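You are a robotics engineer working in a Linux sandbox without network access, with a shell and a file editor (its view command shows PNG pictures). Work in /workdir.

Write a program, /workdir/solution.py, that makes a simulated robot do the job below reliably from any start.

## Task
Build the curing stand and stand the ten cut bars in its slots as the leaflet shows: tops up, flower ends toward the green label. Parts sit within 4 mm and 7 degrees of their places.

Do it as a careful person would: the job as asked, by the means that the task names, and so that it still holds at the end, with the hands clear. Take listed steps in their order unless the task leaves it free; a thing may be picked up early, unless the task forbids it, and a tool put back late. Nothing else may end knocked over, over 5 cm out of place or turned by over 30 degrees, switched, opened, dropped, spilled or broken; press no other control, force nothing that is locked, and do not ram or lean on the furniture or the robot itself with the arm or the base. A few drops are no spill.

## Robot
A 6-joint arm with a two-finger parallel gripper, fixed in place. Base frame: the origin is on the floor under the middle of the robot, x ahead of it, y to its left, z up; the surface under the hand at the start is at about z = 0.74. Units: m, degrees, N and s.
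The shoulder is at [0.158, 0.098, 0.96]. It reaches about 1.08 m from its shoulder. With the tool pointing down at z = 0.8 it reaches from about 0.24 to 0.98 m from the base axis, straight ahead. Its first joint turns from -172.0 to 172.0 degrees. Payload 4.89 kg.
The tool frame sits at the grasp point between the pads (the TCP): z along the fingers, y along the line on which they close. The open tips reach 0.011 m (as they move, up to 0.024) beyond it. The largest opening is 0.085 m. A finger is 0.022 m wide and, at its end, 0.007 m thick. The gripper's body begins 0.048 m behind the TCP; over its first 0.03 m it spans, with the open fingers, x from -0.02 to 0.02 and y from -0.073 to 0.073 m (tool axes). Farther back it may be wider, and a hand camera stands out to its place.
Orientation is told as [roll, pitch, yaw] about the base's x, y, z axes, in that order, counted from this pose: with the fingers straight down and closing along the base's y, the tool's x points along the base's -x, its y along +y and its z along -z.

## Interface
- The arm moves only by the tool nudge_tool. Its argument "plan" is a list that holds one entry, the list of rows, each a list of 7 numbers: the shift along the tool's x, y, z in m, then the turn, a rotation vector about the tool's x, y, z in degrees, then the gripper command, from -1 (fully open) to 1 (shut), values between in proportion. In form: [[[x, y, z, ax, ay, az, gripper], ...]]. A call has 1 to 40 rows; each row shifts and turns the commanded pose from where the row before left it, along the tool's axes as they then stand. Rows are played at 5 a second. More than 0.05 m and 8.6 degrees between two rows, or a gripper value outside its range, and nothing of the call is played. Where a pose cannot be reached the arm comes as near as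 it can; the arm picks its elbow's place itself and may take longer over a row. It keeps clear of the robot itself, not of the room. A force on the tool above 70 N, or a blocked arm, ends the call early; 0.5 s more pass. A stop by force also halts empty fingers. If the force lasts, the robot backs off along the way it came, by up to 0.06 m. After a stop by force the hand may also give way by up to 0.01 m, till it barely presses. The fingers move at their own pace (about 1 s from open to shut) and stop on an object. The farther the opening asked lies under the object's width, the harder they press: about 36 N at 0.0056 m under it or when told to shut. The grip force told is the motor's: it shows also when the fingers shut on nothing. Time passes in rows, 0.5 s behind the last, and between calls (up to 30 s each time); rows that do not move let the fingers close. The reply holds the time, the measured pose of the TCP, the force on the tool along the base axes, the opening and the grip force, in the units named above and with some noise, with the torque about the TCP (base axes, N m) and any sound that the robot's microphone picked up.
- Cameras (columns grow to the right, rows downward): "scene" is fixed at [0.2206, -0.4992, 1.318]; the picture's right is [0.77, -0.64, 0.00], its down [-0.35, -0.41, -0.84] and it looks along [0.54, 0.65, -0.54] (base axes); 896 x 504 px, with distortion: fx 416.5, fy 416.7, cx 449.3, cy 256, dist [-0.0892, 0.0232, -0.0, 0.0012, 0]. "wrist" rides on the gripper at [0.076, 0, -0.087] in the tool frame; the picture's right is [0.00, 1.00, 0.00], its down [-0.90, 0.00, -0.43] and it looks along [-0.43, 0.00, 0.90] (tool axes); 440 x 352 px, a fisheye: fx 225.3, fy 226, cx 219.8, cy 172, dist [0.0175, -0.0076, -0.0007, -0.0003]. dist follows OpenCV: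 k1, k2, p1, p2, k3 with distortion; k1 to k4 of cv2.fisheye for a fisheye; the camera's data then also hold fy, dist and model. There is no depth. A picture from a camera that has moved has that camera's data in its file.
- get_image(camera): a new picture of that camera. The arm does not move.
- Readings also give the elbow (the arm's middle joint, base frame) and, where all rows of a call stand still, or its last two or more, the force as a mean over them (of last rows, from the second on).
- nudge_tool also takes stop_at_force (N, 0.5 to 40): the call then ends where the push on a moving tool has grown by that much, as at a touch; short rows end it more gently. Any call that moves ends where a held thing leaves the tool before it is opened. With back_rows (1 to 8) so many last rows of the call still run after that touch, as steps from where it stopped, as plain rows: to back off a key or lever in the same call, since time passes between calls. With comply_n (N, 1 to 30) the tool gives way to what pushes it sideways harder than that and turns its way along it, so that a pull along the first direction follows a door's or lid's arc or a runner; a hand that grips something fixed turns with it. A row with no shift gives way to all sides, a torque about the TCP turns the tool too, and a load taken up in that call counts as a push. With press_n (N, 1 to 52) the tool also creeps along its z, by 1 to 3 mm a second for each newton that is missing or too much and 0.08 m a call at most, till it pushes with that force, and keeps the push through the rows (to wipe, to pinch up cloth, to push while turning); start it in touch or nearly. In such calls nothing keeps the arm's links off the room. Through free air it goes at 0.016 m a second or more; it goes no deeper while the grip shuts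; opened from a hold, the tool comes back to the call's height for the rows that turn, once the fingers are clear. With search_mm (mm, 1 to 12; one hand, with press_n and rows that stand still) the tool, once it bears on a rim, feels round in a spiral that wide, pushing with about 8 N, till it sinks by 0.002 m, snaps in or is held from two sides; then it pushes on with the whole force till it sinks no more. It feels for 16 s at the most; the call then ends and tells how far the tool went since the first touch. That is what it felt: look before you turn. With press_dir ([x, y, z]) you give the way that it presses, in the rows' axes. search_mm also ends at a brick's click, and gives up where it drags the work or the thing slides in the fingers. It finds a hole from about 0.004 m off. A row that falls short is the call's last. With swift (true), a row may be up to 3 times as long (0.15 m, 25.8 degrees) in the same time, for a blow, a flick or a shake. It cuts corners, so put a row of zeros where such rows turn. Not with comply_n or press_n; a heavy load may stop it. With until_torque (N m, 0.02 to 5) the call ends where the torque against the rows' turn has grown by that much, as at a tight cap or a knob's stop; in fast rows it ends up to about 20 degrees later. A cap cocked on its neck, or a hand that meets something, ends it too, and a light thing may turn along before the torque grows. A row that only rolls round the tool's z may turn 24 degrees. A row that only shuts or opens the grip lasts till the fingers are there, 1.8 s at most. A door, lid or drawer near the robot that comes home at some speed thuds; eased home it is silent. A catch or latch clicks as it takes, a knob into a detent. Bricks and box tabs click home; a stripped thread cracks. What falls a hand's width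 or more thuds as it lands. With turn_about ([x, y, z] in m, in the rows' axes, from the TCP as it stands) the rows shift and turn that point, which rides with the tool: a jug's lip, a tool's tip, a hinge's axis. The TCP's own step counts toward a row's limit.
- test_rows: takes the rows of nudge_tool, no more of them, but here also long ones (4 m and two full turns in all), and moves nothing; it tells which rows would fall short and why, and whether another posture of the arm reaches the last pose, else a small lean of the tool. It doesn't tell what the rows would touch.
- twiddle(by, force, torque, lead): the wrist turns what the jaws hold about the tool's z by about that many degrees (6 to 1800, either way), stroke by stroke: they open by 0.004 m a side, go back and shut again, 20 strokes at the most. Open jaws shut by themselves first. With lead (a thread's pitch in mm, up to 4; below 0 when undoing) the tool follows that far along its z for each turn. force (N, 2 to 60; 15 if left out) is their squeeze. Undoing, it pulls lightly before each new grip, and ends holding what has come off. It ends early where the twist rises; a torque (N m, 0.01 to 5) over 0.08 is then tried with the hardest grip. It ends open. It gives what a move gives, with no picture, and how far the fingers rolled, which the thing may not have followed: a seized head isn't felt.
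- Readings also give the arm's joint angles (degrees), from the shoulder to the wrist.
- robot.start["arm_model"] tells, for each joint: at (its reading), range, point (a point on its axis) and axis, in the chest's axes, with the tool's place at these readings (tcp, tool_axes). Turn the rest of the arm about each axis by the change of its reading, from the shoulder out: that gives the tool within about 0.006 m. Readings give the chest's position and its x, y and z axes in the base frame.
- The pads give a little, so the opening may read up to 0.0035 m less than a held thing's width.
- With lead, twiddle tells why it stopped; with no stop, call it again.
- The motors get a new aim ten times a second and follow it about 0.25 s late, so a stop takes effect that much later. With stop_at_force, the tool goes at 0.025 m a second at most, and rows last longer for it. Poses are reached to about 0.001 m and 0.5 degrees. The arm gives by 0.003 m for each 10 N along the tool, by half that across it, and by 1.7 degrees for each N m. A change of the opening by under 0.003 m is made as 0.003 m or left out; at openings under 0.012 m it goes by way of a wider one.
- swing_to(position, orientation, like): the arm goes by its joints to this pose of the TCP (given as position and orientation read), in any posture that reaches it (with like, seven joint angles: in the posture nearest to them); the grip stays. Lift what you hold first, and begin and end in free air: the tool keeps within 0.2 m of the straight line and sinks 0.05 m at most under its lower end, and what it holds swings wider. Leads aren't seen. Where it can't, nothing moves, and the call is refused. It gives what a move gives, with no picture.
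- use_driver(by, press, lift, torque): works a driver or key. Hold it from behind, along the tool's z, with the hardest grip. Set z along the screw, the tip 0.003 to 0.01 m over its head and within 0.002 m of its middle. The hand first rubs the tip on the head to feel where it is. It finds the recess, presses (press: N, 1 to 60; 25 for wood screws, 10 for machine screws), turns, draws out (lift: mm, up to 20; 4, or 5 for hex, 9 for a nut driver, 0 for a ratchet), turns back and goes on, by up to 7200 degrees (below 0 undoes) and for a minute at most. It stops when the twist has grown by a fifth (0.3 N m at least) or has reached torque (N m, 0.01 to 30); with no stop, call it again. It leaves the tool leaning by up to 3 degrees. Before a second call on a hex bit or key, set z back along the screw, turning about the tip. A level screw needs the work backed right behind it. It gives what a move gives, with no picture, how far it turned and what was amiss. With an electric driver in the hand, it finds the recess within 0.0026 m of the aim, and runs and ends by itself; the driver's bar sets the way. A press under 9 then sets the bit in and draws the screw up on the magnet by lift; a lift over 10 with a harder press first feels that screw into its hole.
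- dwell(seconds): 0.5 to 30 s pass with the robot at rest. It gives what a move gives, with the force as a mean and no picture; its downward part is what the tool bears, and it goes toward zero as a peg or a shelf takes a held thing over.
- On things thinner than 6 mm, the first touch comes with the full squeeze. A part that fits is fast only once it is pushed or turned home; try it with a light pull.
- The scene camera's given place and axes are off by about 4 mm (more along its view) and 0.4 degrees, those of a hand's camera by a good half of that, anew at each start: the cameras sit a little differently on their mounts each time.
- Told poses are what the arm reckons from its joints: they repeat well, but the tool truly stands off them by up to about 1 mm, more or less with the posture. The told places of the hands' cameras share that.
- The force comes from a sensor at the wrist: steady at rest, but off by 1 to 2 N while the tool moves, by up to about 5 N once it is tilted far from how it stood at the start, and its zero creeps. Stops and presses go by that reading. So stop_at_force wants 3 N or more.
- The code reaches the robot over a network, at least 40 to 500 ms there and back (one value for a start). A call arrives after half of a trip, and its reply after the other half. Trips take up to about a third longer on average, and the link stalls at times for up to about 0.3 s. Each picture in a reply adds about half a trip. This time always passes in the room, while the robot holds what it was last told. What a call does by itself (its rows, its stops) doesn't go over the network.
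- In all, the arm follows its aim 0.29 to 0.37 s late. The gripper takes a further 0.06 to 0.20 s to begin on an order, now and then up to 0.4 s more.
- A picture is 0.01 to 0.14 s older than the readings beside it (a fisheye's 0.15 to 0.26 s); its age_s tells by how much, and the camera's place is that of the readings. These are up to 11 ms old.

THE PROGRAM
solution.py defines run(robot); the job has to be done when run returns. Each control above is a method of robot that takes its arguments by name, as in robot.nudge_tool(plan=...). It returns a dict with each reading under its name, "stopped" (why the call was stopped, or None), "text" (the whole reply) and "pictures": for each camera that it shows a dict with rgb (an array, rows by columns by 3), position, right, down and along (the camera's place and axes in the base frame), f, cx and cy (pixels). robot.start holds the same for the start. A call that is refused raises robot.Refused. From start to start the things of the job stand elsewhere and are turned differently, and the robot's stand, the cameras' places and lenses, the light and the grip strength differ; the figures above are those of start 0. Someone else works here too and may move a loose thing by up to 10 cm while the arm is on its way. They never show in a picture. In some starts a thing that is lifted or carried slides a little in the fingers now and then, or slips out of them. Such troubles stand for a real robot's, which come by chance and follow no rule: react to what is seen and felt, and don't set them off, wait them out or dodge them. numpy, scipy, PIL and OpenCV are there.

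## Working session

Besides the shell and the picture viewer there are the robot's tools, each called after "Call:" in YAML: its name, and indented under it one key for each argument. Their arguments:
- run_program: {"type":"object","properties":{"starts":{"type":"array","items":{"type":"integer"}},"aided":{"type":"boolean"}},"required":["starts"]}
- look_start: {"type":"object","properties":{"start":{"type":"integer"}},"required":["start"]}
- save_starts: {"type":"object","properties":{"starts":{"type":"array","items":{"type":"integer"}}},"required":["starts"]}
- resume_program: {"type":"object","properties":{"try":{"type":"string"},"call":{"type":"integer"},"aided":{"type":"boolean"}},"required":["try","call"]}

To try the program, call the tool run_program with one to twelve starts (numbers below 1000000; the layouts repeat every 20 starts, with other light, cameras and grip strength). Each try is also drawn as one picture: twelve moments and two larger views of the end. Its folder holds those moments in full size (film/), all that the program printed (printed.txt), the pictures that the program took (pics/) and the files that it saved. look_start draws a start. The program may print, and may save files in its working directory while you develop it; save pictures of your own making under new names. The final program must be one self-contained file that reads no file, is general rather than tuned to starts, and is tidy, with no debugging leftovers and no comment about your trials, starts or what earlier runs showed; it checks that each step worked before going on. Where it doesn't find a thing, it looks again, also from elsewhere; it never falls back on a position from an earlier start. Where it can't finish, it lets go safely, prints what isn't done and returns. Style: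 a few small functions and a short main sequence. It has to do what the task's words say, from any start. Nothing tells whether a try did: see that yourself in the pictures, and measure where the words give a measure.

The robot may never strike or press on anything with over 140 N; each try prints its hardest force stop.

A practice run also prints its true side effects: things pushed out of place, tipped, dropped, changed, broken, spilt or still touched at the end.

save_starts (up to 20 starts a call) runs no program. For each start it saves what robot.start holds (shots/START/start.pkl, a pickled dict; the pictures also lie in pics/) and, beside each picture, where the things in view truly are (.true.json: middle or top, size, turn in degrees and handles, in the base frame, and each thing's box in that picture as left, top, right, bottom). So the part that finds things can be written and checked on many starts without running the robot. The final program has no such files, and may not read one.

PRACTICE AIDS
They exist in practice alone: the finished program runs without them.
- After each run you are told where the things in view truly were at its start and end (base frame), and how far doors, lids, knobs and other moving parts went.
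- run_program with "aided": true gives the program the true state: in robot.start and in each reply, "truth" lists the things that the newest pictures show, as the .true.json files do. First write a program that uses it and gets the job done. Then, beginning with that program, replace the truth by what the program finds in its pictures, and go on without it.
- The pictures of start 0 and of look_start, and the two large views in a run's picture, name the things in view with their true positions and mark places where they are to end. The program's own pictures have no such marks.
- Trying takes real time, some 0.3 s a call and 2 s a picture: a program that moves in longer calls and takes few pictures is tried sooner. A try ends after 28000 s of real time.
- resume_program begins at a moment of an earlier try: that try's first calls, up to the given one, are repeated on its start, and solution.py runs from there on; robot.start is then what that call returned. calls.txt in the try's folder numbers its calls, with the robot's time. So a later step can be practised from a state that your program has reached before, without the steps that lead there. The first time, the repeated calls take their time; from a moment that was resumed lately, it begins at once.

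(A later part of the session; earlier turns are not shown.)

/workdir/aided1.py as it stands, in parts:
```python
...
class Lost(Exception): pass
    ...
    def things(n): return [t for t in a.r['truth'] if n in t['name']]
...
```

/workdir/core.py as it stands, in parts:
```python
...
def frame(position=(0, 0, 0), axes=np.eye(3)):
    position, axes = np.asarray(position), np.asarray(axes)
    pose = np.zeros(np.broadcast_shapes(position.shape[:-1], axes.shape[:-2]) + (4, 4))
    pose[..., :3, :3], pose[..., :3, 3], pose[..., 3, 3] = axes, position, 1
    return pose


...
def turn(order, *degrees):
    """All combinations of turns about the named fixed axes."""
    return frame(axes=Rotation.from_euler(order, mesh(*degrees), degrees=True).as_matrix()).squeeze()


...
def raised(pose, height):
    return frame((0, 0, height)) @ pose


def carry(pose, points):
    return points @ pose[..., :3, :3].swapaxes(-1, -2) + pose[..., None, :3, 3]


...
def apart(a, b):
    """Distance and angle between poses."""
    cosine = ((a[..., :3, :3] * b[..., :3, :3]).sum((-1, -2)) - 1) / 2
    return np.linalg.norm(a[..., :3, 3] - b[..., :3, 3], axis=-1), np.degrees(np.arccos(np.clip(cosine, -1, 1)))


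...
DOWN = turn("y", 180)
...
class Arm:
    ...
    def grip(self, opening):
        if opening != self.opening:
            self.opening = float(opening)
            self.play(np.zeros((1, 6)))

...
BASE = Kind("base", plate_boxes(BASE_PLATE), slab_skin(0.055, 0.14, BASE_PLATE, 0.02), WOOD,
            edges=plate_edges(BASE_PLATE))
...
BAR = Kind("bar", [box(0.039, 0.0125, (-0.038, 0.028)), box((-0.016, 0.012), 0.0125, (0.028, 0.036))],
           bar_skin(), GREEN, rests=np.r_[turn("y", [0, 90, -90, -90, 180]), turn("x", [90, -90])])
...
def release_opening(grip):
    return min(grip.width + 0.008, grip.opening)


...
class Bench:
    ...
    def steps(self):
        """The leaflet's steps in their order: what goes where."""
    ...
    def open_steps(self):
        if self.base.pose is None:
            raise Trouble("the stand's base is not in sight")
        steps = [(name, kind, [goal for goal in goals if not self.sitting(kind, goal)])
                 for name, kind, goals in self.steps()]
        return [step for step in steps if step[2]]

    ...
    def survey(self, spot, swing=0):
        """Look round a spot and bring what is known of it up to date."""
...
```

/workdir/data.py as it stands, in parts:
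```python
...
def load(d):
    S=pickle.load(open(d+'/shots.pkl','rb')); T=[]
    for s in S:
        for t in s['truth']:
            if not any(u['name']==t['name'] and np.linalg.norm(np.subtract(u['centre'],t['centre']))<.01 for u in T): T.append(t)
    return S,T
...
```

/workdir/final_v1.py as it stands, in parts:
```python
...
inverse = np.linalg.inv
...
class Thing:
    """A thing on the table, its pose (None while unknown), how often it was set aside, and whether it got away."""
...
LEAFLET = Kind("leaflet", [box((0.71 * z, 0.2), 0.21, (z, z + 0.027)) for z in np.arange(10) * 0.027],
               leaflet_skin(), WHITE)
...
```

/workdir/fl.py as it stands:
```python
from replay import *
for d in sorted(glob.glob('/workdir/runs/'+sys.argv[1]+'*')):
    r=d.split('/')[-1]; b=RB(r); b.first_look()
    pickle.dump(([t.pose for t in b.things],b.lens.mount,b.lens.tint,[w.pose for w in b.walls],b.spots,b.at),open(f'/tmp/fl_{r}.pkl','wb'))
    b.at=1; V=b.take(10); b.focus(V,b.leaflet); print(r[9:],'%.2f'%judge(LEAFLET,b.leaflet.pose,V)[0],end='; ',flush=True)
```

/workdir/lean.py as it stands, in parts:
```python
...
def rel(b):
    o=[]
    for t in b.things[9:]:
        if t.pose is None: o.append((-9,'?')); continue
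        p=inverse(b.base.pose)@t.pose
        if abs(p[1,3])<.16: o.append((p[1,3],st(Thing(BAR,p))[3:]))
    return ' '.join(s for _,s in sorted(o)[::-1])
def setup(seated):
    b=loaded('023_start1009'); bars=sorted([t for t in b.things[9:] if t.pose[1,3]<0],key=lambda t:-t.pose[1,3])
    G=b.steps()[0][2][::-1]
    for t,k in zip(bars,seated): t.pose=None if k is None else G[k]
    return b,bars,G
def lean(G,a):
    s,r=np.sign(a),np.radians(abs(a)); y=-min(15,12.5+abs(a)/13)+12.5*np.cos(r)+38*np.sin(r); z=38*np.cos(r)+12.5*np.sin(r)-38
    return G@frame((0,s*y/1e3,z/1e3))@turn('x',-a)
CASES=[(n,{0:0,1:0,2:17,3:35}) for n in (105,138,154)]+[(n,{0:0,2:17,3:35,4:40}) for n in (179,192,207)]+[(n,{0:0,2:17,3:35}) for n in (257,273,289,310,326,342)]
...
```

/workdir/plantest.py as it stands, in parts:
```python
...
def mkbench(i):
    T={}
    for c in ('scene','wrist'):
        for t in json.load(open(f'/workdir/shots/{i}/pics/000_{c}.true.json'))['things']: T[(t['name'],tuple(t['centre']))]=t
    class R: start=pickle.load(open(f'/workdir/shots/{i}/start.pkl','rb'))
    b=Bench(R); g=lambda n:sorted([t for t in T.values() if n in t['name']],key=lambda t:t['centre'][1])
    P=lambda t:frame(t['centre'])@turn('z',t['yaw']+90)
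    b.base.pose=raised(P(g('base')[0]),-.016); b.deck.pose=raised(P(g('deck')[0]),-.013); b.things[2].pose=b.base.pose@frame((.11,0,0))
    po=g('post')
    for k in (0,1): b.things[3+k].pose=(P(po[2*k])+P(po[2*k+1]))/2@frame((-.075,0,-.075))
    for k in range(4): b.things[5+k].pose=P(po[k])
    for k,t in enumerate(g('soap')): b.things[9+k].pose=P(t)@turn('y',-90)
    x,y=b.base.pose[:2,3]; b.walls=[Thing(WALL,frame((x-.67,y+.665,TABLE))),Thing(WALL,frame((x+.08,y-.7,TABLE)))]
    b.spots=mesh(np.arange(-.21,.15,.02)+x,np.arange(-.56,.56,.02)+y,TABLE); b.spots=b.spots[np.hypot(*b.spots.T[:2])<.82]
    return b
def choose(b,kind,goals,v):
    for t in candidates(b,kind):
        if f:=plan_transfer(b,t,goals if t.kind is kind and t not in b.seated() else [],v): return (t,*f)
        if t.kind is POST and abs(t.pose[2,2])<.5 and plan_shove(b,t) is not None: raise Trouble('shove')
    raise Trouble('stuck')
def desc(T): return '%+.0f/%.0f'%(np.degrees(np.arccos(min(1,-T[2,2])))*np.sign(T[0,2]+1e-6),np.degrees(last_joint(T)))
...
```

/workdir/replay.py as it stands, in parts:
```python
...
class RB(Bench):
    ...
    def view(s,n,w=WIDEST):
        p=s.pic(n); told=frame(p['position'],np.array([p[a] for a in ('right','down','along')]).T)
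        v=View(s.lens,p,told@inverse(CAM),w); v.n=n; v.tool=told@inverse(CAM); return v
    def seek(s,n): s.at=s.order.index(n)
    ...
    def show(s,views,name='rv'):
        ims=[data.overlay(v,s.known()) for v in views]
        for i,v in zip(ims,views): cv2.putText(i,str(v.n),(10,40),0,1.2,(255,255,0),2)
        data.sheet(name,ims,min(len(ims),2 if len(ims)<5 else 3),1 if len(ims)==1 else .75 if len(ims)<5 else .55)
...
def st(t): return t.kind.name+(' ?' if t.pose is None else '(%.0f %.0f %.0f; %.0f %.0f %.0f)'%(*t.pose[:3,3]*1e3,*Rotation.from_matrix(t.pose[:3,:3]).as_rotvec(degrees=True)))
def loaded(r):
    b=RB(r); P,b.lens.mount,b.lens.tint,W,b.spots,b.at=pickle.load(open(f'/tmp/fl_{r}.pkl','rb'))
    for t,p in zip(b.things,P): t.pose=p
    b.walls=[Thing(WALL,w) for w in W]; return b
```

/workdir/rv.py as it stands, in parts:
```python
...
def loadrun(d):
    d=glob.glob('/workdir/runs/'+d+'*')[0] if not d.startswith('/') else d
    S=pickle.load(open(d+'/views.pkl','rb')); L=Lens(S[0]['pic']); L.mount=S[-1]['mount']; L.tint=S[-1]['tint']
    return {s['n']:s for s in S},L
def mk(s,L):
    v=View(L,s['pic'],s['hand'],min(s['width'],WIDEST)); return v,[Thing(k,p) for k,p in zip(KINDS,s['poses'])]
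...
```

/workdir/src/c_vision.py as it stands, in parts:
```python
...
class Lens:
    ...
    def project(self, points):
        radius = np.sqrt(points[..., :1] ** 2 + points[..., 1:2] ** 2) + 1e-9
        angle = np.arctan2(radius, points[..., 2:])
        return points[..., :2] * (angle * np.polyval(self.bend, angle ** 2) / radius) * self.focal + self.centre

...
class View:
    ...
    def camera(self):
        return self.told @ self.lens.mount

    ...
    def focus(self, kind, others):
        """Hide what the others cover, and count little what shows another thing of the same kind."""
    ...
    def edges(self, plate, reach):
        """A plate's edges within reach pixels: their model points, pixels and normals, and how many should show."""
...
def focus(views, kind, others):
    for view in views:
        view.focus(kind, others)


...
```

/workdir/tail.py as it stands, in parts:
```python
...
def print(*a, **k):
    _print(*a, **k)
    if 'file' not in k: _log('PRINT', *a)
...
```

```bash
cd /workdir && ./py fl.py 023_start1008; cat > t3.py <<'EOF'
from replay import *
from plantest import choose,desc
b=loaded('023_start1008'); print([st(t) for t in b.things])
S=b.steps(); bars=sorted([t for t in b.things[9:] if t.pose[1,3]<0],key=lambda t:-t.pose[1,3])
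for t,g in zip(bars,S[0][2]): t.pose=g
for t in b.things[5:9]: t.pose=None
b.seek(259); sp=np.mean([b.view(n).tool[:3,3] for n in (259,261,263,266)],0); print(sp)
b.survey(b.view(253).tool[:3,3]); print([st(t) for t in b.things[5:9]]); b.show(b.last)
b.arm.aim=frame((.6,0,1.1))@DOWN
for t in b.things[5:9]:
    if t.pose is not None and abs(t.pose[2,2])<.5:
        t.fallen=True
try:
    _,kind,goals=b.open_steps()[0]; t,pl,plate=choose(b,kind,goals,0); print(st(t),plate,desc(pl.start@pl.grasp),pl.cost)
except Trouble as e: print(e)
EOF
time ./py t3.py
```

```text
1008 0.76; ['base(632 27 740; 0 0 -0)', 'deck(478 26 740; 0 0 -0)', 'leaflet(815 -7 740; 0 0 17)', 'board(595 -294 740; 0 0 -10)', 'board(561 346 740; 0 0 -6)', 'post(631 298 815; -0 -0 40)', 'post(640 378 815; -1 -0 170)', 'post(661 -347 815; -0 -0 20)', 'post(676 -268 815; -0 -0 -78)', 'bar(533 401 789; -5 -90 -5)', 'bar(521 301 789; -4 -90 -5)', 'bar(527 351 789; -4 -90 -6)', 'bar(516 251 789; -4 -90 -4)', 'bar(538 450 789; -5 -90 -5)', 'bar(560 -288 789; -9 -88 -7)', 'bar(552 -337 788; -7 -89 -10)', 'bar(570 -239 789; -8 -89 -7)', 'bar(543 -386 788; -7 -89 -8)', 'bar(579 -190 789; -9 -89 -7)']
[0.66803921 0.15726401 0.94019892]
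['post(747 191 748; 61 72 -52)', 'post(639 377 815; 3 1 -93)', 'post ?', 'post ?']
post(747 191 748; 61 72 -52) None +7/81 3.179634187587803
real	0m9.654s
user	0m9.309s
sys	0m0.292s
```

View /workdir/v/rv.png

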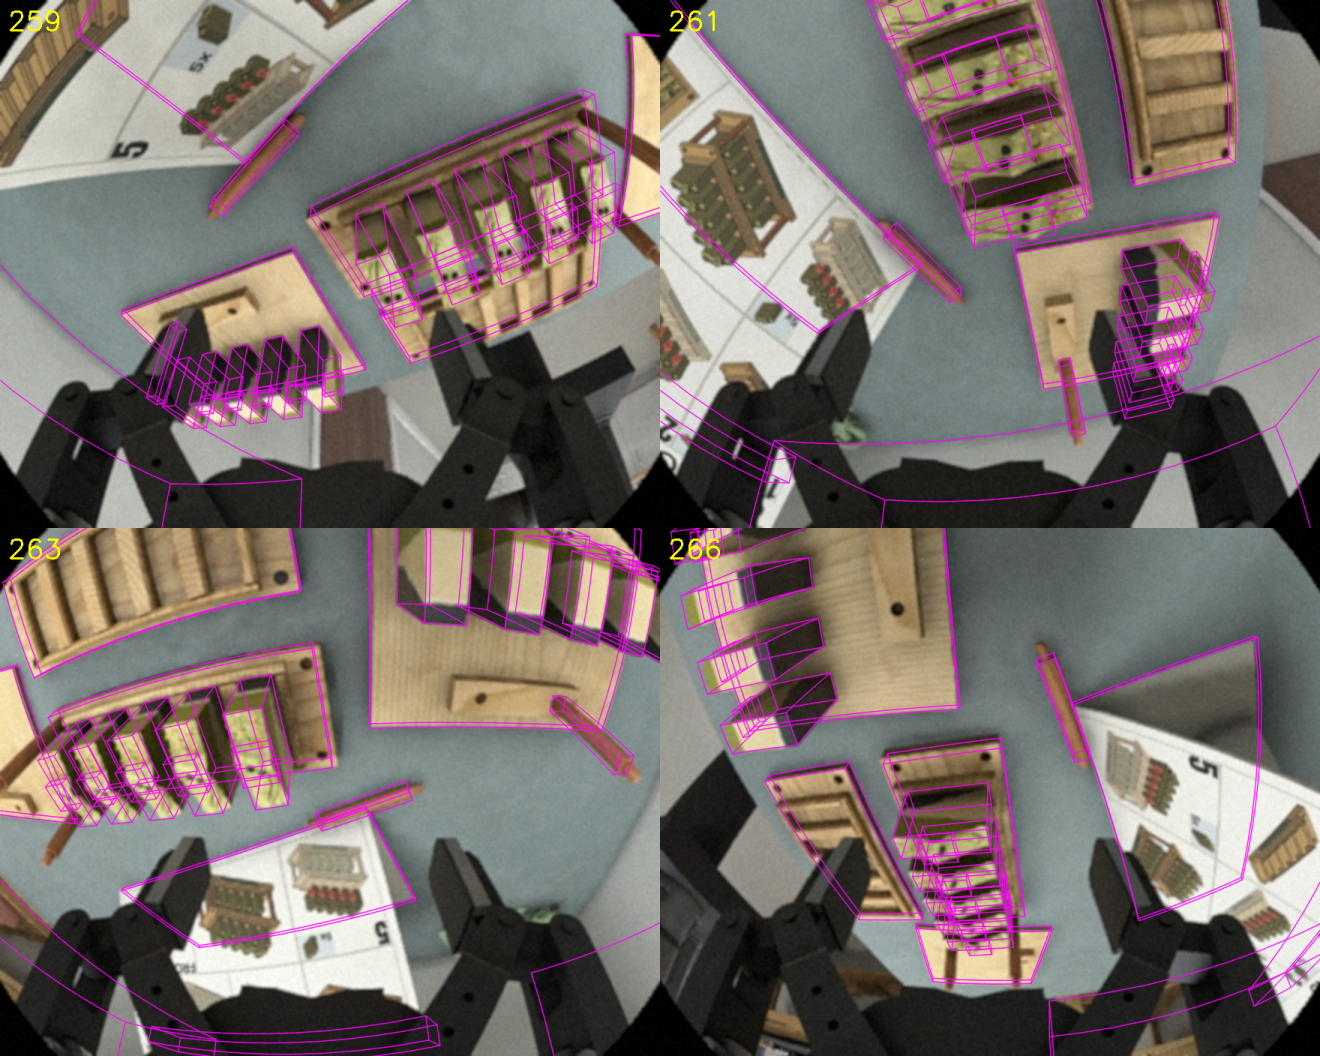

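```bash
cd /workdir && time ./py plantest.py 0 1 11; rm -f /tmp/stages* /tmp/case*; time timeout 500 ./py droptest.py 0 60
```

```text
0: b40 +65/1>-25/-6 ^15; b40 +70/-23>-20/5 ^165; b40 +65/-30>-25/2 ^165; b40 +65/-33>-25/-1 ^125; b40 +65/-36>-25/-3 ^90; p32 +0/-2>+0/35 ^35; p32 +0/-7>+0/48 ^35; p32 +0/6>+0/-37 ^35; p32 -30/-87>+30/43 ^35; d78 +0/-23>+0/-1 ^125; b40 +70/-32>-20/-1 ^90; b*40 +50/6>-40/-6 ^35; b40 +0/-10>+0/-8 ^90; b*85 +0/-80>+0/-22 ^15; b*40 -5/65>-5/-6 ^15; b*40 +45/-6>-45/5 ^35; b40 +0/9>+0/-5 ^90; Traceback (most recent call last):
  File "/workdir/plantest.py", line 29, in <module>
    name,kind,goals=b.open_steps()[0]; c=choose(b,kind,goals,0)
                                         ~~~~~~^^^^^^^^^^^^^^^^
  File "/workdir/plantest.py", line 22, in choose
    raise Trouble('stuck')
core.Trouble: stuck

real	0m15.413s
user	0m15.155s
sys	0m0.173s
multiprocessing.pool.RemoteTraceback: 
"""
Traceback (most recent call last):
  File "/workdir/droptest.py", line 10, in stages
    _,kind,goals=b.open_steps()[0]; th,pl,plate=choose(b,kind,goals,0)
                                                ~~~~~~^^^^^^^^^^^^^^^^
  File "/workdir/plantest.py", line 22, in choose
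    raise Trouble('stuck')
core.Trouble: stuck
"""

The above exception was the direct cause of the following exception:

Traceback (most recent call last):
  File "/workdir/droptest.py", line 51, in <module>
    a=list(map(int,sys.argv[1:])); P=Pool(2); P.map(stages,range(20))
                                              ~~~~~^^^^^^^^^^^^^^^^^^
core.Trouble: stuck

real	3m31.245s
user	4m6.544s
sys	0m0.495s
```

```bash
cd /workdir && grep -n "WALL\|LEAFLET = " final_v1.py; grep -n -A3 "^LEAFLET" final_v1.py; cat > t3.py <<'EOF'
from replay import *
for f in sorted(glob.glob('/tmp/pre_*')):
    P,_,_,W,_,_=pickle.load(open(f,'rb')); print(f[9:-4],np.round(P[0][:2,3],2),st(Thing(LEAFLET,inverse(P[0])@P[2])),[np.round((w-P[0])[:2,3],2) for w in W])
EOF
./py t3.py
```

```text
320:LEAFLET = Kind("leaflet", [box((0.71 * z, 0.2), 0.21, (z, z + 0.027)) for z in np.arange(10) * 0.027],
322:WALL = Kind("wall", [box((0, 1), 0.05, (0, 0.9))], np.zeros((0, 7)), WHITE)
787:    walls = [Thing(WALL, frame((x, y, TABLE))) for x, y in ((front - 0.4, left + 0.05), (front + 0.35, right - 0.08))]
918:            if np.linalg.norm(thing.pose[:2, 3] - spot[:2]) < 0.19 and thing.kind not in (LEAFLET, WALL):
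963:        self.focus(views, Thing(WALL))
320:LEAFLET = Kind("leaflet", [box((0.71 * z, 0.2), 0.21, (z, z + 0.027)) for z in np.arange(10) * 0.027],
321-               leaflet_skin(), WHITE)
322-WALL = Kind("wall", [box((0, 1), 0.05, (0, 0.9))], np.zeros((0, 7)), WHITE)
323-POST = Kind("post", [box(0.0075, 0.0075, 0.05), box(0.0045, 0.0045, 0.064)], post_skin(), RED,
015_start0 [ 0.81 -0.02] leaflet(146 15 0; 0 0 2) [array([-0.69,  0.9 ]), array([ 0.06, -0.96])]
015_start11 [ 0.83 -0.08] leaflet(194 9 0; 0 0 -4) [array([-0.66,  0.91]), array([ 0.09, -0.96])]
015_start2 [0.67 0.07] leaflet(187 16 0; 0 0 -8) [array([-0.65,  0.91]), array([ 0.1 , -0.96])]
015_start64 [0.79 0.11] leaflet(173 18 0; 0 0 15) [array([-0.67,  0.91]), array([ 0.08, -0.95])]
016_start1 [ 0.68 -0.04] leaflet(170 -10 0; 0 0 19) [array([-0.66,  0.92]), array([ 0.09, -0.95])]
016_start3 [0.65 0.02] leaflet(136 -11 0; 0 0 5) [array([-0.68,  0.92]), array([ 0.07, -0.96])]
016_start5 [0.63 0.05] leaflet(155 9 0; 0 0 5) [array([-0.66,  0.93]), array([ 0.09, -0.94])]
016_start6 [0.66 0.12] leaflet(140 -14 0; 0 0 -11) [array([-0.69,  0.91]), array([ 0.06, -0.96])]
017_start4 [0.79 0.11] leaflet(173 17 0; 0 0 15) [array([-0.67,  0.92]), array([ 0.08, -0.95])]
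017_start7 [ 0.68 -0.05] leaflet(180 23 0; 0 0 -8) [array([-0.66,  0.93]), array([ 0.09, -0.93])]
020_start10 [ 0.64 -0.03] leaflet(143 -26 0; 0 0 14) [array([-0.67,  0.92]), array([ 0.08, -0.96])]
020_start12 [0.7  0.06] leaflet(113 -31 0; 0 0 1) [array([-0.68,  0.92]), array([ 0.07, -0.95])]
020_start9 [ 0.76 -0.  ] leaflet(189 -15 0; 0 0 14) [array([-0.69,  0.93]), array([ 0.06, -0.94])]
022_start1000 [ 0.81 -0.02] leaflet(147 13 0; 0 0 2) [array([-0.69,  0.9 ]), array([ 0.06, -0.97])]
022_start1001 [ 0.68 -0.04] leaflet(170 -9 0; 0 0 18) [array([-0.66,  0.92]), array([ 0.09, -0.95])]
022_start1002 [0.67 0.07] leaflet(187 16 0; 0 0 -8) [array([-0.65,  0.92]), array([ 0.1 , -0.96])]
022_start1003 [0.65 0.02] leaflet(136 -11 0; 0 0 5) [array([-0.68,  0.91]), array([ 0.07, -0.96])]
022_start1004 [0.79 0.11] leaflet(174 17 0; 0 0 15) [array([-0.67,  0.92]), array([ 0.08, -0.95])]
023_start1005 [0.63 0.05] leaflet(156 9 0; 0 0 5) [array([-0.66,  0.93]), array([ 0.09, -0.94])]
023_start1006 [0.66 0.12] leaflet(139 -14 0; 0 0 -12) [array([-0.69,  0.91]), array([ 0.06, -0.96])]
023_start1007 [ 0.68 -0.04] leaflet(179 22 0; 0 0 -7) [array([-0.66,  0.92]), array([ 0.09, -0.94])]
023_start1008 [0.63 0.03] leaflet(184 -34 0; 0 0 18) [array([-0.66,  0.9 ]), array([ 0.09, -0.97])]
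023_start1009 [ 0.76 -0.  ] leaflet(189 -15 0; 0 0 14) [array([-0.69,  0.93]), array([ 0.06, -0.94])]
023_start1010 [ 0.64 -0.03] leaflet(143 -27 0; 0 0 14) [array([-0.67,  0.92]), array([ 0.08, -0.96])]
023_start1011 [ 0.83 -0.08] leaflet(194 9 0; 0 0 -4) [array([-0.66,  0.91]), array([ 0.09, -0.96])]
023_start1012 [0.7  0.06] leaflet(114 -31 0; 0 0 1) [array([-0.68,  0.92]), array([ 0.07, -0.95])]
```

```bash
cd /workdir && sed -i 's/y+.665,TABLE/y+.915,TABLE/; s/y-.7,TABLE/y-.95,TABLE/' plantest.py && time ./py plantest.py 0 1 11; rm -f /tmp/stages* /tmp/case*; time timeout 520 ./py droptest.py 0 60
```

```text
0: b40 +65/1>-25/-6 ^15; b40 +70/-23>-20/5 ^165; b40 +65/-30>-25/2 ^165; b40 +65/-33>-25/-1 ^125; b40 +65/-36>-25/-3 ^90; p32 +0/-2>+0/35 ^35; p32 +0/-7>+0/48 ^35; p32 +0/6>+0/-37 ^35; p32 +0/-3>+0/-51 ^35; d78 +0/-23>+0/-1 ^125; b40 +70/-32>-20/-1 ^90; b*40 +50/6>-40/-6 ^35; b40 +0/-10>+0/-8 ^90; b*40 +55/9>-35/-4 ^35; b40 +0/-6>+0/-5 ^90; b*40 +55/13>-35/-2 ^35; b40 +0/-2>+0/2 ^35; b*40 +45/18>-45/21 ^35; b40 +0/35>+0/6 ^15; 7s
1: b40 +55/-33>-35/-5 ^60; b40 +55/-38>-35/-7 ^60; b40 +55/-42>-35/-10 ^35; b40 +55/-46>-35/-13 ^15; b40 +50/-51>-40/-14 ^15; p32 +0/-1>+0/20 ^35; p32 +0/-6>+0/32 ^35; p32 +0/0>+0/-48 ^35; p32 +0/7>+0/41 ^35; d78 +0/-20>+0/-15 ^125; b40 +50/13>-40/-14 ^165; b40 +55/17>-35/-13 ^125; b40 +55/22>-35/-10 ^35; b40 +50/27>-40/-7 ^35; b40 +50/31>-40/-4 ^15; 3s
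11: b*40 +55/1>-35/-1 ^15; b40 +70/-24>-20/-5 ^90; b40 +70/-26>-20/-8 ^90; b40 +0/-1>+0/-19 ^15; b40 +70/-28>-20/-10 ^125; b40 +70/-31>-20/-13 ^90; p32 +0/-5>+0/24 ^35; p32 +15/6>+15/39 ^35; p32 +0/5>+0/-48 ^35; p32 +0/-5>+0/42 ^35; d78 +0/-28>+0/-13 ^165; b*40 +40/-50>+50/54 ^15; b40 +5/76>-5/-6 ^125; b*40 +55/4>-35/-21 ^35; b40 +20/-34>+20/-21 ^260; b*40 +50/8>-40/11 ^35; b40 +0/18>+0/-16 ^210; b*40 +55/11>-35/4 ^35; b40 +0/7>+0/-13 ^60; b*40 +50/15>-40/29 ^35; b40 +0/43>+0/-9 ^15; 8s
FAIL 23 bar x0.65 [-94  13  26] up[-0.  -0.9 -0.4]: B78* b b b b b p p p 5s
FAIL 25 post x0.63 [-64 295  16] up[ 0.  1. -0.]: shove 12s
FAIL 49 bar x0.76 [-91 -21  26] up[-0.   0.9 -0.4]: B78* b b b b b p p p 4s
57 of 60
real	0m18.507s
user	0m18.206s
sys	0m0.200s

real	1m32.207s
user	2m59.867s
sys	0m0.482s
```

```bash
cd /workdir && time timeout 560 ./py droptest.py 1000 1080
```

```text
FAIL 1004 post x0.79 [ 40 339   7] up[-0.  1. -0.]: shove 4s
FAIL 1014 post x0.65 [-57 289  16] up[0. 1. 0.]: shove 14s
FAIL 1051 post x0.83 [ 103 -286    7] up[ 0. -1.  0.]: shove 6s
FAIL 1057 post x0.67 [-15 259  16] up[0. 1. 0.]: shove 9s
FAIL 1064 post x0.79 [-11 175   7] up[-0.  1. -0.]: shove 8s
FAIL 1074 post x0.65 [-56 299  16] up[ 0. -1. -0.]: shove 12s
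FAIL 1078 post x0.76 [-16 337  16] up[ 0. -1. -0.]: shove 7s
73 of 80
real	1m46.633s
user	3m29.910s
sys	0m0.273s
```

```bash
cd /workdir && cat > t3.py <<'EOF'
from lean import *
from plantest import choose,desc
for n,cfg in CASES[::3]:
  for real in (0,1):
    b,bars,G=setup(list(cfg)[:-1]+[None])
    if n>250: bars[3].pose=frame((.666,-.205,.787))@turn('z',60)
    if real:
        for t,(k,a) in zip(bars,cfg.items()): t.pose=lean(G[k],a)
    else: b.seek(n); b.survey(b.base.pose[:3,3]-.05*Y)
    print(n,real,rel(b)); b.arm.aim=frame((.6,0,1.1))@DOWN
    for m in range(7):
        _,kind,goals=b.open_steps()[0]
        if kind is not BAR: break
        try: t,pl,plate=choose(b,kind,goals,0)
        except Trouble as e: print('   ',e); break
        print('   ',st(Thing(t.kind,inverse(b.base.pose)@t.pose)),'w%.0f/%.0f'%(pl.grip.width*1e3,pl.grip.opening*1e3),np.int32(pl.grasp[:3,3]*1e3),desc(pl.start@pl.grasp),'->',st(Thing(t.kind,inverse(b.base.pose)@pl.goal)),'%.1f'%pl.cost)
        t.pose=pl.goal; t.waits+=not plate; b.arm.aim=raised(pl.goal@pl.grasp,.04); b.arm.opening=release_opening(pl.grip)
EOF
time ./py t3.py
```

```text
105 0 (0 90 56; 0 0 -0) (-1 44 58; -1 -1 0) (-1 8 59; -13 -0 1) (-1 -28 58; -33 -1 -0)
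    bar(-1 -28 58; -33 -1 -0) w78/85 [ 0 -4 13] +13/84 -> bar(0 -90 56; 0 0 0) 0.6
    bar(-1 8 59; -13 -0 1) w78/85 [ 0 -4 13] +3/83 -> bar(0 -45 56; 0 0 0) 0.6
    bar(-96 -400 49; 3 -89 3) w25/40 [ 6  0 29] +54/-49 -> bar(0 0 56; 0 0 0) 2.2
105 1 (0 90 56; 0 0 -0) (0 45 56; 0 0 -0) (0 9 58; -17 0 -0) (0 -28 56; -35 0 -0)
    bar(0 -28 56; -35 0 -0) w78/85 [ 0 -4 13] -15/85 -> bar(0 -90 56; 0 0 -0) 0.6
    bar(0 9 58; -17 0 -0) w78/85 [ 0 -4 13] +3/82 -> bar(0 -45 56; 0 0 -0) 0.6
    bar(-96 -400 49; 3 -89 2) w25/40 [ 7  0 28] +49/-51 -> bar(0 0 56; 0 0 -0) 1.8
179 0 (0 90 56; 0 0 -0) (-1 8 60; -14 1 -0) (-1 -28 59; -32 -2 -1) (-1 -72 53; -48 -1 -0)
    bar(-1 -72 53; -48 -1 -0) w78/85 [ 0 -4 13] -18/82 -> bar(0 -90 56; 0 0 -0) 0.7
    bar(-1 -28 59; -32 -2 -1) w78/85 [ 0  3 13] +12/85 -> bar(-0 45 56; 0 0 -0) 2.9
    bar(-1 8 60; -14 1 -0) w78/85 [ 0 -4 13] -4/85 -> bar(0 -45 56; 0 0 -0) 0.6
    bar(-97 -400 49; 3 -89 2) w25/40 [ 7  0 28] +49/-51 -> bar(0 0 56; 0 0 -0) 1.8
179 1 (0 90 56; 0 0 -0) (0 9 58; -17 0 -0) (0 -28 56; -35 0 -0) (0 -71 55; -40 0 -0)
    bar(0 -71 55; -40 0 -0) w78/85 [ 0 -4 13] -10/80 -> bar(0 -90 56; 0 0 -0) 0.6
    bar(0 -28 56; -35 0 -0) w78/85 [ 0 -4 13] -15/85 -> bar(0 -45 56; 0 0 -0) 0.6
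    bar(0 9 58; -17 0 -0) w25/40 [23  0 24] -20/3 -> bar(0 45 56; 0 0 -0) 2.2
    bar(-96 -400 49; 3 -89 2) w25/40 [ 7  0 28] +49/-51 -> bar(0 0 56; 0 0 -0) 1.8
257 0 (0 90 56; 0 0 0) (0 3 57; -5 -0 0) (-1 -30 59; -25 -1 -0)
    bar(-1 -30 59; -25 -1 -0) w78/85 [ 0 -4 13] -15/85 -> bar(0 45 56; 0 0 0) 0.7
    bar(-77 -209 47; -2 0 63) w25/40 [ 1  0 31] -6/-88 -> bar(-0 -45 56; 0 0 0) 0.5
    bar(-97 -399 49; 3 -89 2) w25/40 [ 7  0 28] +49/-51 -> bar(0 -90 56; 0 0 0) 1.8
257 1 (0 90 56; 0 0 -0) (0 9 58; -17 0 -0) (0 -28 56; -35 0 -0)
    bar(0 -28 56; -35 0 -0) w78/85 [ 0 -4 13] -15/85 -> bar(0 -90 56; 0 0 -0) 0.6
    bar(0 9 58; -17 0 -0) w25/40 [23  0 24] -20/3 -> bar(0 -45 56; 0 0 -0) 2.2
    bar(-77 -209 47; 0 0 64) w25/40 [ 1  0 31] -5/-89 -> bar(0 45 56; 0 0 -0) 1.4
    bar(-96 -400 49; 3 -89 2) w25/40 [ 7  0 28] +49/-51 -> bar(0 0 56; 0 0 -0) 1.8
310 0 (-0 90 56; 0 0 -0) (-0 3 57; -5 0 -0) (-1 -30 59; -25 -1 -0)
    bar(-1 -30 59; -25 -1 -0) w78/85 [ 0 -4 13] -15/85 -> bar(0 45 56; 0 0 -0) 0.7
    bar(-78 -208 47; -1 1 63) w25/40 [ 1  0 31] -6/-87 -> bar(0 -45 56; 0 0 -0) 0.5
    bar(-97 -399 49; 3 -89 2) w25/40 [ 7  0 28] +49/-51 -> bar(0 -90 56; 0 0 -0) 1.8
310 1 (0 90 56; 0 0 -0) (0 9 58; -17 0 -0) (0 -28 56; -35 0 -0)
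    bar(0 -28 56; -35 0 -0) w78/85 [ 0 -4 13] -15/85 -> bar(0 -90 56; 0 0 -0) 0.6
    bar(0 9 58; -17 0 -0) w25/40 [23  0 24] -20/3 -> bar(0 -45 56; 0 0 -0) 2.2
    bar(-77 -209 47; 0 0 64) w25/40 [ 1  0 31] -5/-89 -> bar(0 45 56; 0 0 -0) 1.4
    bar(-96 -400 49; 3 -89 2) w25/40 [ 7  0 28] +49/-51 -> bar(0 0 56; 0 0 -0) 1.8
real	0m24.512s
user	0m24.281s
sys	0m0.221s
```

```bash
cd /workdir && cat mkresume.py tail.py chaos.py chaos2.py odd.sh; sed -n '95,108p;170,182p' runs/023_start1009/calls.txt | cut -c1-150; sed -n '250,260p' runs/023_start1008/calls.txt | cut -c1-150
```

```text
# mkresume.py RUN CALL -> /tmp/resume.py : dev tail that starts from the logged beliefs
from rv import *
S,L=loadrun(sys.argv[1]); n=int(sys.argv[2]); ns=sorted(S); s=S[min([k for k in ns if k>n]+[ns[-1]])]
V=[mk(S[k],L)[0] for k in ns[:6]]; T=mk(S[ns[18]],L)[1][:5]
for v in V: v.focus(WALL,T)
w,sp=read_table(V,T); l=lambda a: None if a is None else np.round(a,7).tolist()
open('/tmp/resume.py','w').write(f'''
def _first(self, swing=0):
    for t, p in zip(self.things, {[l(p) for p in s['poses']]}):
        t.pose = None if p is None else np.array(p); t.fallen = t.kind is POST and (p is None or abs(p[2][2]) < .9)
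    self.lens.mount, self.lens.tint = np.array({l(L.mount)}), np.float32({l(L.tint)})
    self.walls, self.spots = [Thing(WALL, np.array(p)) for p in {[l(t.pose) for t in w]}], np.array({l(sp)})
    self.take_stock([self.base.pose[:3, 3]])
Bench.first_look = _first
''')


# ---------------------------------------------------------------- dev tail
import pickle, time, traceback
_LOG = open('log.txt', 'w'); _S = dict(n=0, t=0, truth=[], bench=None, views=[], last=None)
def _log(*a): print('[%d %.0f]' % (_S['n'], _S['t']), *a, file=_LOG, flush=True)
_print = print
def print(*a, **k):
    _print(*a, **k)
    if 'file' not in k: _log('PRINT', *a)
class _Spy:
    def __init__(s, robot): s._r = robot; s.start = robot.start; s.Refused = robot.Refused
    def __getattr__(s, name):
        def call(**k):
            r = getattr(s._r, name)(**k); _S['n'] += 1; _S['t'] = r.get('t', _S['t'])
            if r.get('truth') is not None: _S['truth'] = r['truth']
            if name == 'get_image': _S['last'] = r['pictures'][k['camera']]
            else: _S['reply'] = r
            if r.get('stopped') and 'as was asked' not in r['stopped']: _log('STOP', r['stopped'], r.get('contact_force'))
            if r.get('heard'): _log('HEARD', r['heard'])
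            for key in r:
                if 'reach' in key: _log('REACH', key, r[key])
            return r
        return call
_NAMES = dict(base='base', deck='deck', post='post', bar='soap')
def _centre(t): return (t.pose @ frame((0, 0, dict(base=.016, deck=.013).get(t.kind.name, 0))))[:3, 3]
def _err(t):
    if t.pose is None: return t.kind.name + ' ?'
    c = _centre(t); s = '%s(%.0f %.0f %.0f)' % (t.kind.name, *(c * 1000))
    T = [u for u in _S['truth'] if _NAMES.get(t.kind.name, '#') in u['name']]
    if T:
        u = min(T, key=lambda u: np.linalg.norm(c - u['centre']))
        s += ' e(%.1f %.1f %.1f) tilt %s' % (*((c - u['centre']) * 1000), u.get('tilt'))
        if t.kind is not POST and t.pose[2, 2] > .9: s += '/%.1f dyaw %.1f' % (np.degrees(np.arccos(min(1, t.pose[2, 2]))), (np.degrees(np.arctan2(t.pose[1, 0], t.pose[0, 0])) - u['yaw']) % 180 - 90)
    return s
def _wrap(owner, name, after):
    f = getattr(owner, name) if owner else globals()[name]
    def g(*a, **k):
        t0 = time.process_time()
        r = f(*a, **k); after(r, time.process_time() - t0, *a, **k); return r
    setattr(owner, name, g) if owner else globals().__setitem__(name, g)
def _desc(T): return '%+.0f/%.0f' % (np.degrees(np.arccos(min(1, -T[2, 2]))) * np.sign(T[0, 2] + 1e-6), np.degrees(last_joint(T)))
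def _looked(r, dt, b):
    _S['bench'] = b
    _S['views'].append(dict(n=_S['n'], pic=_S['last'], hand=b.arm.pose, width=b.arm.width, truth=_S['truth'], poses=[t.pose for t in b.things], mount=b.lens.mount, tint=b.lens.tint))
_wrap(Bench, 'look', _looked)
_wrap(Bench, 'survey', lambda r, dt, b, spot, *a, **k: _log('survey', np.round(spot[:2], 3), '%.0fs' % dt, 'missing', [t.kind.name for t in b.missing()], *['\n      ' + _err(t) for t in b.known() if np.linalg.norm(t.pose[:2, 3] - spot[:2]) < .19]))
_wrap(None, 'plan_transfer', lambda r, dt, b, t, *a: _log('choose %.0fs' % dt, (_err(t), r[0].grip.opening if r[0].grip.opening < WIDEST else r[0].grip.width, _desc(r[0].start @ r[0].grasp), _desc(r[0].goal @ r[0].grasp), np.round(r[0].goal[:3, 3], 3).tolist(), r[1] and r[1].kind.name)) if r else _log('NOPLAN %.0fs' % dt, _err(t)))
_wrap(None, 'plan_shove', lambda r, dt, b, t: _log('SHOVE', r is not None and np.int32(r[:, :3, 3] * 1e3).tolist()))
_wrap(None, 'pick', lambda r, dt, b, t, p: _log('picked w %.1f f %.0f' % (b.arm.width * 1000, _S['reply']['finger_force'])))
_wrap(None, 'place', lambda r, dt, b, t, *a: _log('placed', _err(t), 'F', _S['reply']['contact_force']))
_wrap(None, 'align', lambda r, dt, p, v, *a, **k: _log('  align %.2f' % r, len(v), _err(p[0])))
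_wrap(None, 'judge', lambda r, dt, kind, pose, v: _log('  judge', _err(Thing(kind, pose)), len(v), np.round(r, 2)) if len(v) < 3 else None)
def _tracked(r, dt, kind, pose, before, after, f):
    d = inverse(pose) @ r
    _S['views'][-1]['track'] = (kind.name, pose, f)
    _log('  track %.1fs' % dt, np.round(d[:3, 3] * 1000, 1), np.round(Rotation.from_matrix(d[:3, :3]).as_rotvec(degrees=True), 1), 'was', _err(Thing(kind, after.camera @ pose)).split(' e')[-1], 'now', _err(Thing(kind, after.camera @ r)).split(' e')[-1])
_wrap(None, 'track', _tracked)
def _moved(r, dt, arm, *g, **k):
    if k.get('touch') == 5: _log('  touch', r, 'dz %.1f' % ((arm.pose[2, 3] - g[0][2, 3] - .008) * 1000), _S['reply']['contact_force'], _S['reply']['moment'])
_wrap(Arm, 'move', _moved)
def _aimed(r, dt, b, t, goal, grasp, *a):
    was = b.arm.pose @ inverse(grasp); d = inverse(was) @ t.pose
    _log('  aim', _err(Thing(t.kind, was)).split(' e')[-1].split('/')[0], '' if np.allclose(d, np.eye(4), atol=1e-5) else '> %s r%.1f' % (_err(t).split(' e')[-1].split(' t')[0], Rotation.from_matrix(d[:3, :3]).as_rotvec(degrees=True) @ np.abs(grasp[:3, 1])))
_wrap(None, 'aim_again', _aimed)
_fm = Bench.find_missing
def _find_missing(self, *a):
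    m = self.missing(); _fm(self, *a)
    for t in m:
        if t.pose is not None and _S['n'] > 40: _log('FOUND', _err(t).split('/')[0])
Bench.find_missing = _find_missing
_run = run
def run(robot):
    try: _run(_Spy(robot))
    except Exception: _log(traceback.format_exc()); _print(traceback.format_exc()[-400:])
    _log('cpu %.0f' % time.process_time())
    pickle.dump(_S['views'], open('views.pkl', 'wb'))

_P = dict(drop=dict(bar=.25, post=.3, deck=.25), slide=dict(bar=.15, post=.4, deck=.3))
_travel = Bench.travel
def _chaos(self, goal, held=None, grasp=None):
    R = _S.setdefault('rng', np.random.default_rng(int(abs(sum(self.robot.start['position'])) * 1e5)))
    arm = self.arm
    if held and not getattr(held, 'hit', 0):
        held.hit = 1; u = R.random(); k = held.kind.name
        if u < _P['drop'][k]:
            way = route(arm.aim, goal, round(arm.width, 3), self.known(held), cargo(held.kind, grasp, arm.aim)); P = [arm.aim]
            if way:
                for g in way: P += [*between(P[-1], g, .025)]
                P = P[:R.integers(2, len(P)) + 1][:32]
                if k != 'deck':
                    for s in R.permutation([-1, 1]):
                        q = raised(frame(P[-1][:3, 3], Rotation.from_rotvec(s * .55 * unit(np.cross(P[-1][:3, 1], Z))).as_matrix() @ P[-1][:3, :3]), .02)
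                        if room(between(P[-1], q, .01), round(arm.width, 3), self.known(held), carry(inverse(grasp), held.kind.shell), .01).min() > 0: P += [*between(P[-1], q, .025), q, q]; break
                P = np.array(P); st = inverse(P[:-1]) @ P[1:]
                rows = np.c_[st[:, :3, 3], Rotation.from_matrix(st[:, :3, :3]).as_rotvec(degrees=True), np.ones(len(st))]
                rows[-2:, 6] = max(-1, 1 - 2 * (arm.width + .005) / WIDEST)
                arm.note(self.robot.nudge_tool(plan=[rows.tolist()])); arm.aim = P[-1]; arm.opening = round(min(WIDEST, arm.width), 3)
                _log('DROP at', np.round(P[-1, :3, 3], 3)); raise Trouble('test drop')
        elif u < _P['drop'][k] + _P['slide'][k]:
            d = R.uniform(.003, .02) * (.3 if k == 'deck' else 1); r = R.uniform(-5, 5) * (R.random() < .6)
            if posture(raised(arm.aim, d) @ turn('y', r))[0]:
                arm.grip(min(WIDEST, arm.width + .008)); arm.move(raised(arm.aim, d) @ turn('y', r)); arm.grip(0); _log('SLIDE %.0f %.0f' % (d * 1e3, r))
    _travel(self, goal, held, grasp)
Bench.travel = _chaos

_P = dict(drop=dict(bar=.12, post=.8, deck=.9), slide=dict(bar=.1, post=.2, deck=.1))
#!/bin/bash
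# only the unusual lines of the summary
/workdir/py /workdir/sm.py $1 | sed 's/<FOUND/<F/g; s/!\([0-9]*\) test drop//; s/DROP at/D/' | grep -E '==|<|!|\*|dz.*dz|dz-?[4-9]|dz1[0-9]| (78|74|67) .* w[67]' | grep -vE '^[0-9]+ deck 78 [^<]*dz-?[0-2]\.[0-9]$' | cut -c1-${2:-190}
95 232.9 s nudge_tool
96 233.2 s get_image
97 236.8 s nudge_tool
98 237.2 s get_image
99 240.5 s nudge_tool
100 240.8 s get_image
101 244.4 s nudge_tool
102 244.7 s get_image
103 250.5 s nudge_tool
104 250.8 s get_image
105 254.8 s nudge_tool
106 255.2 s get_image
107 258.8 s nudge_tool
108 259.1 s get_image
170 416.6 s nudge_tool
171 418.7 s nudge_tool
172 421.3 s nudge_tool
173 423.3 s nudge_tool
174 423.6 s get_image
175 427.4 s nudge_tool
176 427.7 s get_image
177 431.3 s nudge_tool
178 431.7 s get_image
179 435.3 s nudge_tool
180 435.6 s get_image
181 441.4 s nudge_tool
182 441.8 s get_image
250 523.4 s nudge_tool
251 523.6 s get_image
252 527.2 s nudge_tool
253 527.4 s get_image
254 530.8 s nudge_tool
255 531.0 s get_image
256 534.4 s nudge_tool
257 534.5 s get_image
258 538.3 s nudge_tool
259 542.2 s nudge_tool
260 542.3 s get_image
```

```bash
cd /workdir && for r in runs/024_start1006 runs/024_start1008; do echo == $r; grep -E "align [0-9.]+ 1 |touch|  aim|PRINT" $r/log.txt | sed 's/tilt 0.*dyaw/dyaw/; s/\[\([0-9]*\) [0-9]*\]/\1/; s/(\([0-9-]* \)\{2\}[0-9]*)//; s/ \[.*//; s/touch True //' | awk '{n=$1; $1=""; if ($2=="align") printf "\n%s", n; printf "%s", $0}' | cut -c1-170; done
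```

```text
== runs/024_start1006

44 align 0.95 1 base e(1.2 -1.6 0.0) dyaw -0.1 aim (0.8 -0.1 0.5) tilt 1 dz 0.7
56 align 0.97 1 base e(0.9 -0.8 0.0) dyaw 0.0 aim (0.4 0.1 0.1) tilt 1 dz 0.3
68 align 0.85 1 base e(-3.9 -0.7 0.0) dyaw 2.1 aim (1.3 0.1 0.1) tilt 1 dz 14.8 dz 12.9 dz 11.7 dz 11.3 dz 13.2 dz 11.3 dz 12.0 dz 10.7 dz 12.1 dz 10.7 dz 7.4 dz 12.9 dz 
130 align 1.00 1 base e(0.9 -1.0 0.0) dyaw 0.1 aim (0.2 -0.6 -0.8) tilt 1 dz -0.4
142 align 0.98 1 base e(0.7 -1.1 0.0) dyaw -0.0 aim (0.5 0.2 0.3) tilt 1 dz 0.8 PRINT Looking again: stopped in row 7: the held thing left the tool; the commanded pose is
171 align 0.75 1 base e(0.3 -1.2 0.0) dyaw 0.1 aim (0.3 -0.7 -0.0) tilt 4 dz 13.6 dz 11.5 dz 13.3 dz 13.5 dz 0.7
199 align 0.93 1 base e(0.9 -1.1 0.0) dyaw -0.1 aim (0.9 -0.3 0.3) tilt 0 > (0.9 -0.3 0.0) r-0.0 dz -0.2
211 align 0.95 1 base e(0.8 -1.2 0.0) dyaw -0.1 aim (0.5 -0.6 -0.6) tilt 0 > (0.5 -0.6 -1.0) r0.0 dz -0.5
223 align 0.95 1 base e(0.7 -1.0 0.0) dyaw -0.0 aim (0.4 0.3 0.3) tilt 0 > (0.4 0.3 -1.6) r-0.0 dz -1.8
235 align 0.94 1 base e(0.5 -1.3 0.0) dyaw -0.0 aim (0.2 -0.3 0.0) tilt 1 > (0.2 -0.3 -1.1) r-0.0 dz -0.9
251 align 0.92 1 deck e(0.9 0.0 0.0) dyaw -0.1 aim (1.2 -0.2 0.0) tilt 0 dz 0.3
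277 align 0.82 1 deck e(1.4 -0.4 0.0) dyaw -0.2 aim (0.5 0.0 0.3) tilt 1 dz 0.7
289 align 0.63 1 deck e(1.6 -0.6 0.0) dyaw -0.1 aim (2.7 -0.2 2.7) tilt 3 dz 4.4
301 align 0.65 1 deck e(1.3 -0.9 0.0) dyaw -0.2 aim (0.6 -0.2 -0.2) tilt 1 dz 0.5
313 align 0.57 1 deck e(1.1 -1.3 0.0) dyaw -0.3 aim (-0.1 0.5 2.4) tilt 3 dz 3.1
325 align 0.85 1 deck e(1.2 -0.6 0.0) dyaw -0.3 aim (0.2 -0.5 0.4) tilt 0 dz 0.3 PRINT The stand is built and holds all ten bars.
== runs/024_start1008

44 align 0.98 1 base e(-0.2 1.8 0.0) dyaw -0.3 aim (0.0 -0.5 2.9) tilt 1 dz 2.3
56 align 0.97 1 base e(-0.4 1.9 0.0) dyaw -0.4 aim (0.4 -0.4 3.0) tilt 1 dz 2.3
68 align 0.65 1 base e(-5.4 2.6 0.0) dyaw 1.6 aim (1.5 0.1 3.1) tilt 2 dz 3.4
80 align 0.91 1 base e(-0.0 1.9 0.0) dyaw -0.4 aim (0.4 -0.2 2.2) tilt 0 dz 2.7
92 align 0.82 1 base e(-0.3 1.1 0.0) dyaw -0.5 aim (-0.5 0.1 3.5) tilt 1 dz 3.6
113 align 0.95 1 base e(0.1 1.0 0.0) dyaw -0.4 aim (-0.4 1.3 -0.6) tilt 0 > (-0.4 1.3 -0.9) r0.0 dz -0.5 PRINT Looking again: stopped in row 17: the held thing left the t
143 align 0.97 1 base e(-0.7 0.7 0.0) dyaw -0.3 aim (0.7 -0.3 -0.3) tilt 179 > (0.7 -0.3 0.6) r0.0 dz 0.0 PRINT Looking again: stopped in row 10: the held thing left the 
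173 align 0.98 1 base e(-1.3 1.6 0.0) dyaw -0.5 aim (-0.4 0.3 1.2) tilt 179 > (-0.4 0.3 -0.1) r-0.0 dz 10.9 dz 14.0 dz 10.8 dz 13.6 dz 13.7 dz 13.7 dz 13.9 dz 10.7 dz 13.
235 align 1.00 1 base e(-1.5 1.5 0.0) dyaw -0.4 aim (-0.4 0.2 1.8) tilt 179 > (-0.4 0.2 0.3) r-0.0 dz 14.1 dz 14.2 dz 14.2 dz 0.1
253 align 0.95 1 base e(-0.6 1.1 0.0) dyaw -0.3 aim (-0.2 0.4 -0.4) tilt 1 > (-0.2 0.4 -2.8) r-0.0 dz -2.4
269 align 0.95 1 deck e(-0.4 2.0 0.0) dyaw 0.3 aim (-0.8 -0.2 0.2) tilt 0 dz 0.1
295 align 0.79 1 deck e(-0.4 1.2 0.0) dyaw -0.3 aim (0.7 0.4 1.8) tilt 1 dz 2.0
307 align 0.57 1 deck e(-0.1 2.0 0.0) dyaw -0.0 aim (0.6 -0.2 2.8) tilt 1 dz 2.5
319 align 0.55 1 deck e(-0.6 1.7 0.0) dyaw -0.2 aim (-0.1 -0.0 3.0) tilt 1 dz 2.5
331 align 0.66 1 deck e(-0.9 0.5 0.0) dyaw -0.3 aim (2.1 0.0 3.1) tilt 3 dz 14.9 dz 15.1 dz 5.1
347 align 0.68 1 deck e(-0.8 1.4 0.0) dyaw -0.2 aim (1.1 -0.4 3.2) tilt 2 dz 4.0 PRINT The stand is built and holds all ten bars.
```

```bash
cd /workdir && cat rv.py; cat > t3.py <<'EOF'
from rv import *
ims=[]
for r in ('024_start1006','024_start1008'):
    S,L=loadrun(r); s=S[68]; v,T=mk(s,L)[:2]
    base=T[0]; held=min([t for t in T if t.kind is BAR],key=lambda t:apart(t.pose,S[66]['hand'])[0]); held.pose=v.camera@s['track'][1]
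    v.focus(BASE,T[1:]); im=cv2.resize(v.rgb,None,fx=3,fy=3,interpolation=cv2.INTER_CUBIC)
    pts,px,nm,sh=v.edges(base,7); pp=L.project(carry(inverse(v.camera)@base.pose,pts))
    for a,b in zip(pp,px):
        cv2.line(im,np.int32(a*3+1),np.int32(b*3+1),(0,255,255),1); cv2.circle(im,np.int32(a*3+1),2,(255,0,255),-1)
    ims.append(im[150:850,150:1170])
cv2.imwrite('v/rv.png',np.vstack(ims)[...,::-1])
EOF
./py t3.py
```

```text
import sys,pickle,glob; sys.path.insert(0,'/workdir')
from core import *
import data
KINDS=[BASE, DECK, LEAFLET] + [BOARD] * 2 + [POST] * 4 + [BAR] * 10
def loadrun(d):
    d=glob.glob('/workdir/runs/'+d+'*')[0] if not d.startswith('/') else d
    S=pickle.load(open(d+'/views.pkl','rb')); L=Lens(S[0]['pic']); L.mount=S[-1]['mount']; L.tint=S[-1]['tint']
    return {s['n']:s for s in S},L
def mk(s,L):
    v=View(L,s['pic'],s['hand'],min(s['width'],WIDEST)); return v,[Thing(k,p) for k,p in zip(KINDS,s['poses'])]
def tr(s,name,p):
    T=[u for u in s['truth'] if name in u['name']]
    return min(T,key=lambda u:np.linalg.norm(np.subtract(u['centre'],p))) if T else None
if __name__=='__main__':
    S,L=loadrun(sys.argv[1]); ims=[]
    for a in sys.argv[2:]:
        n=min(S,key=lambda k:abs(k-int(a.rstrip('r')))); v,T=mk(S[n],L); im=data.overlay(v,[] if a.endswith('r') else T); cv2.putText(im,str(n),(10,40),0,1.2,(255,255,0),2); ims.append(im)
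    data.sheet('rv',ims,min(len(ims),2 if len(ims)<5 else 3),1 if len(ims)==1 else .75 if len(ims)<5 else .55)
```

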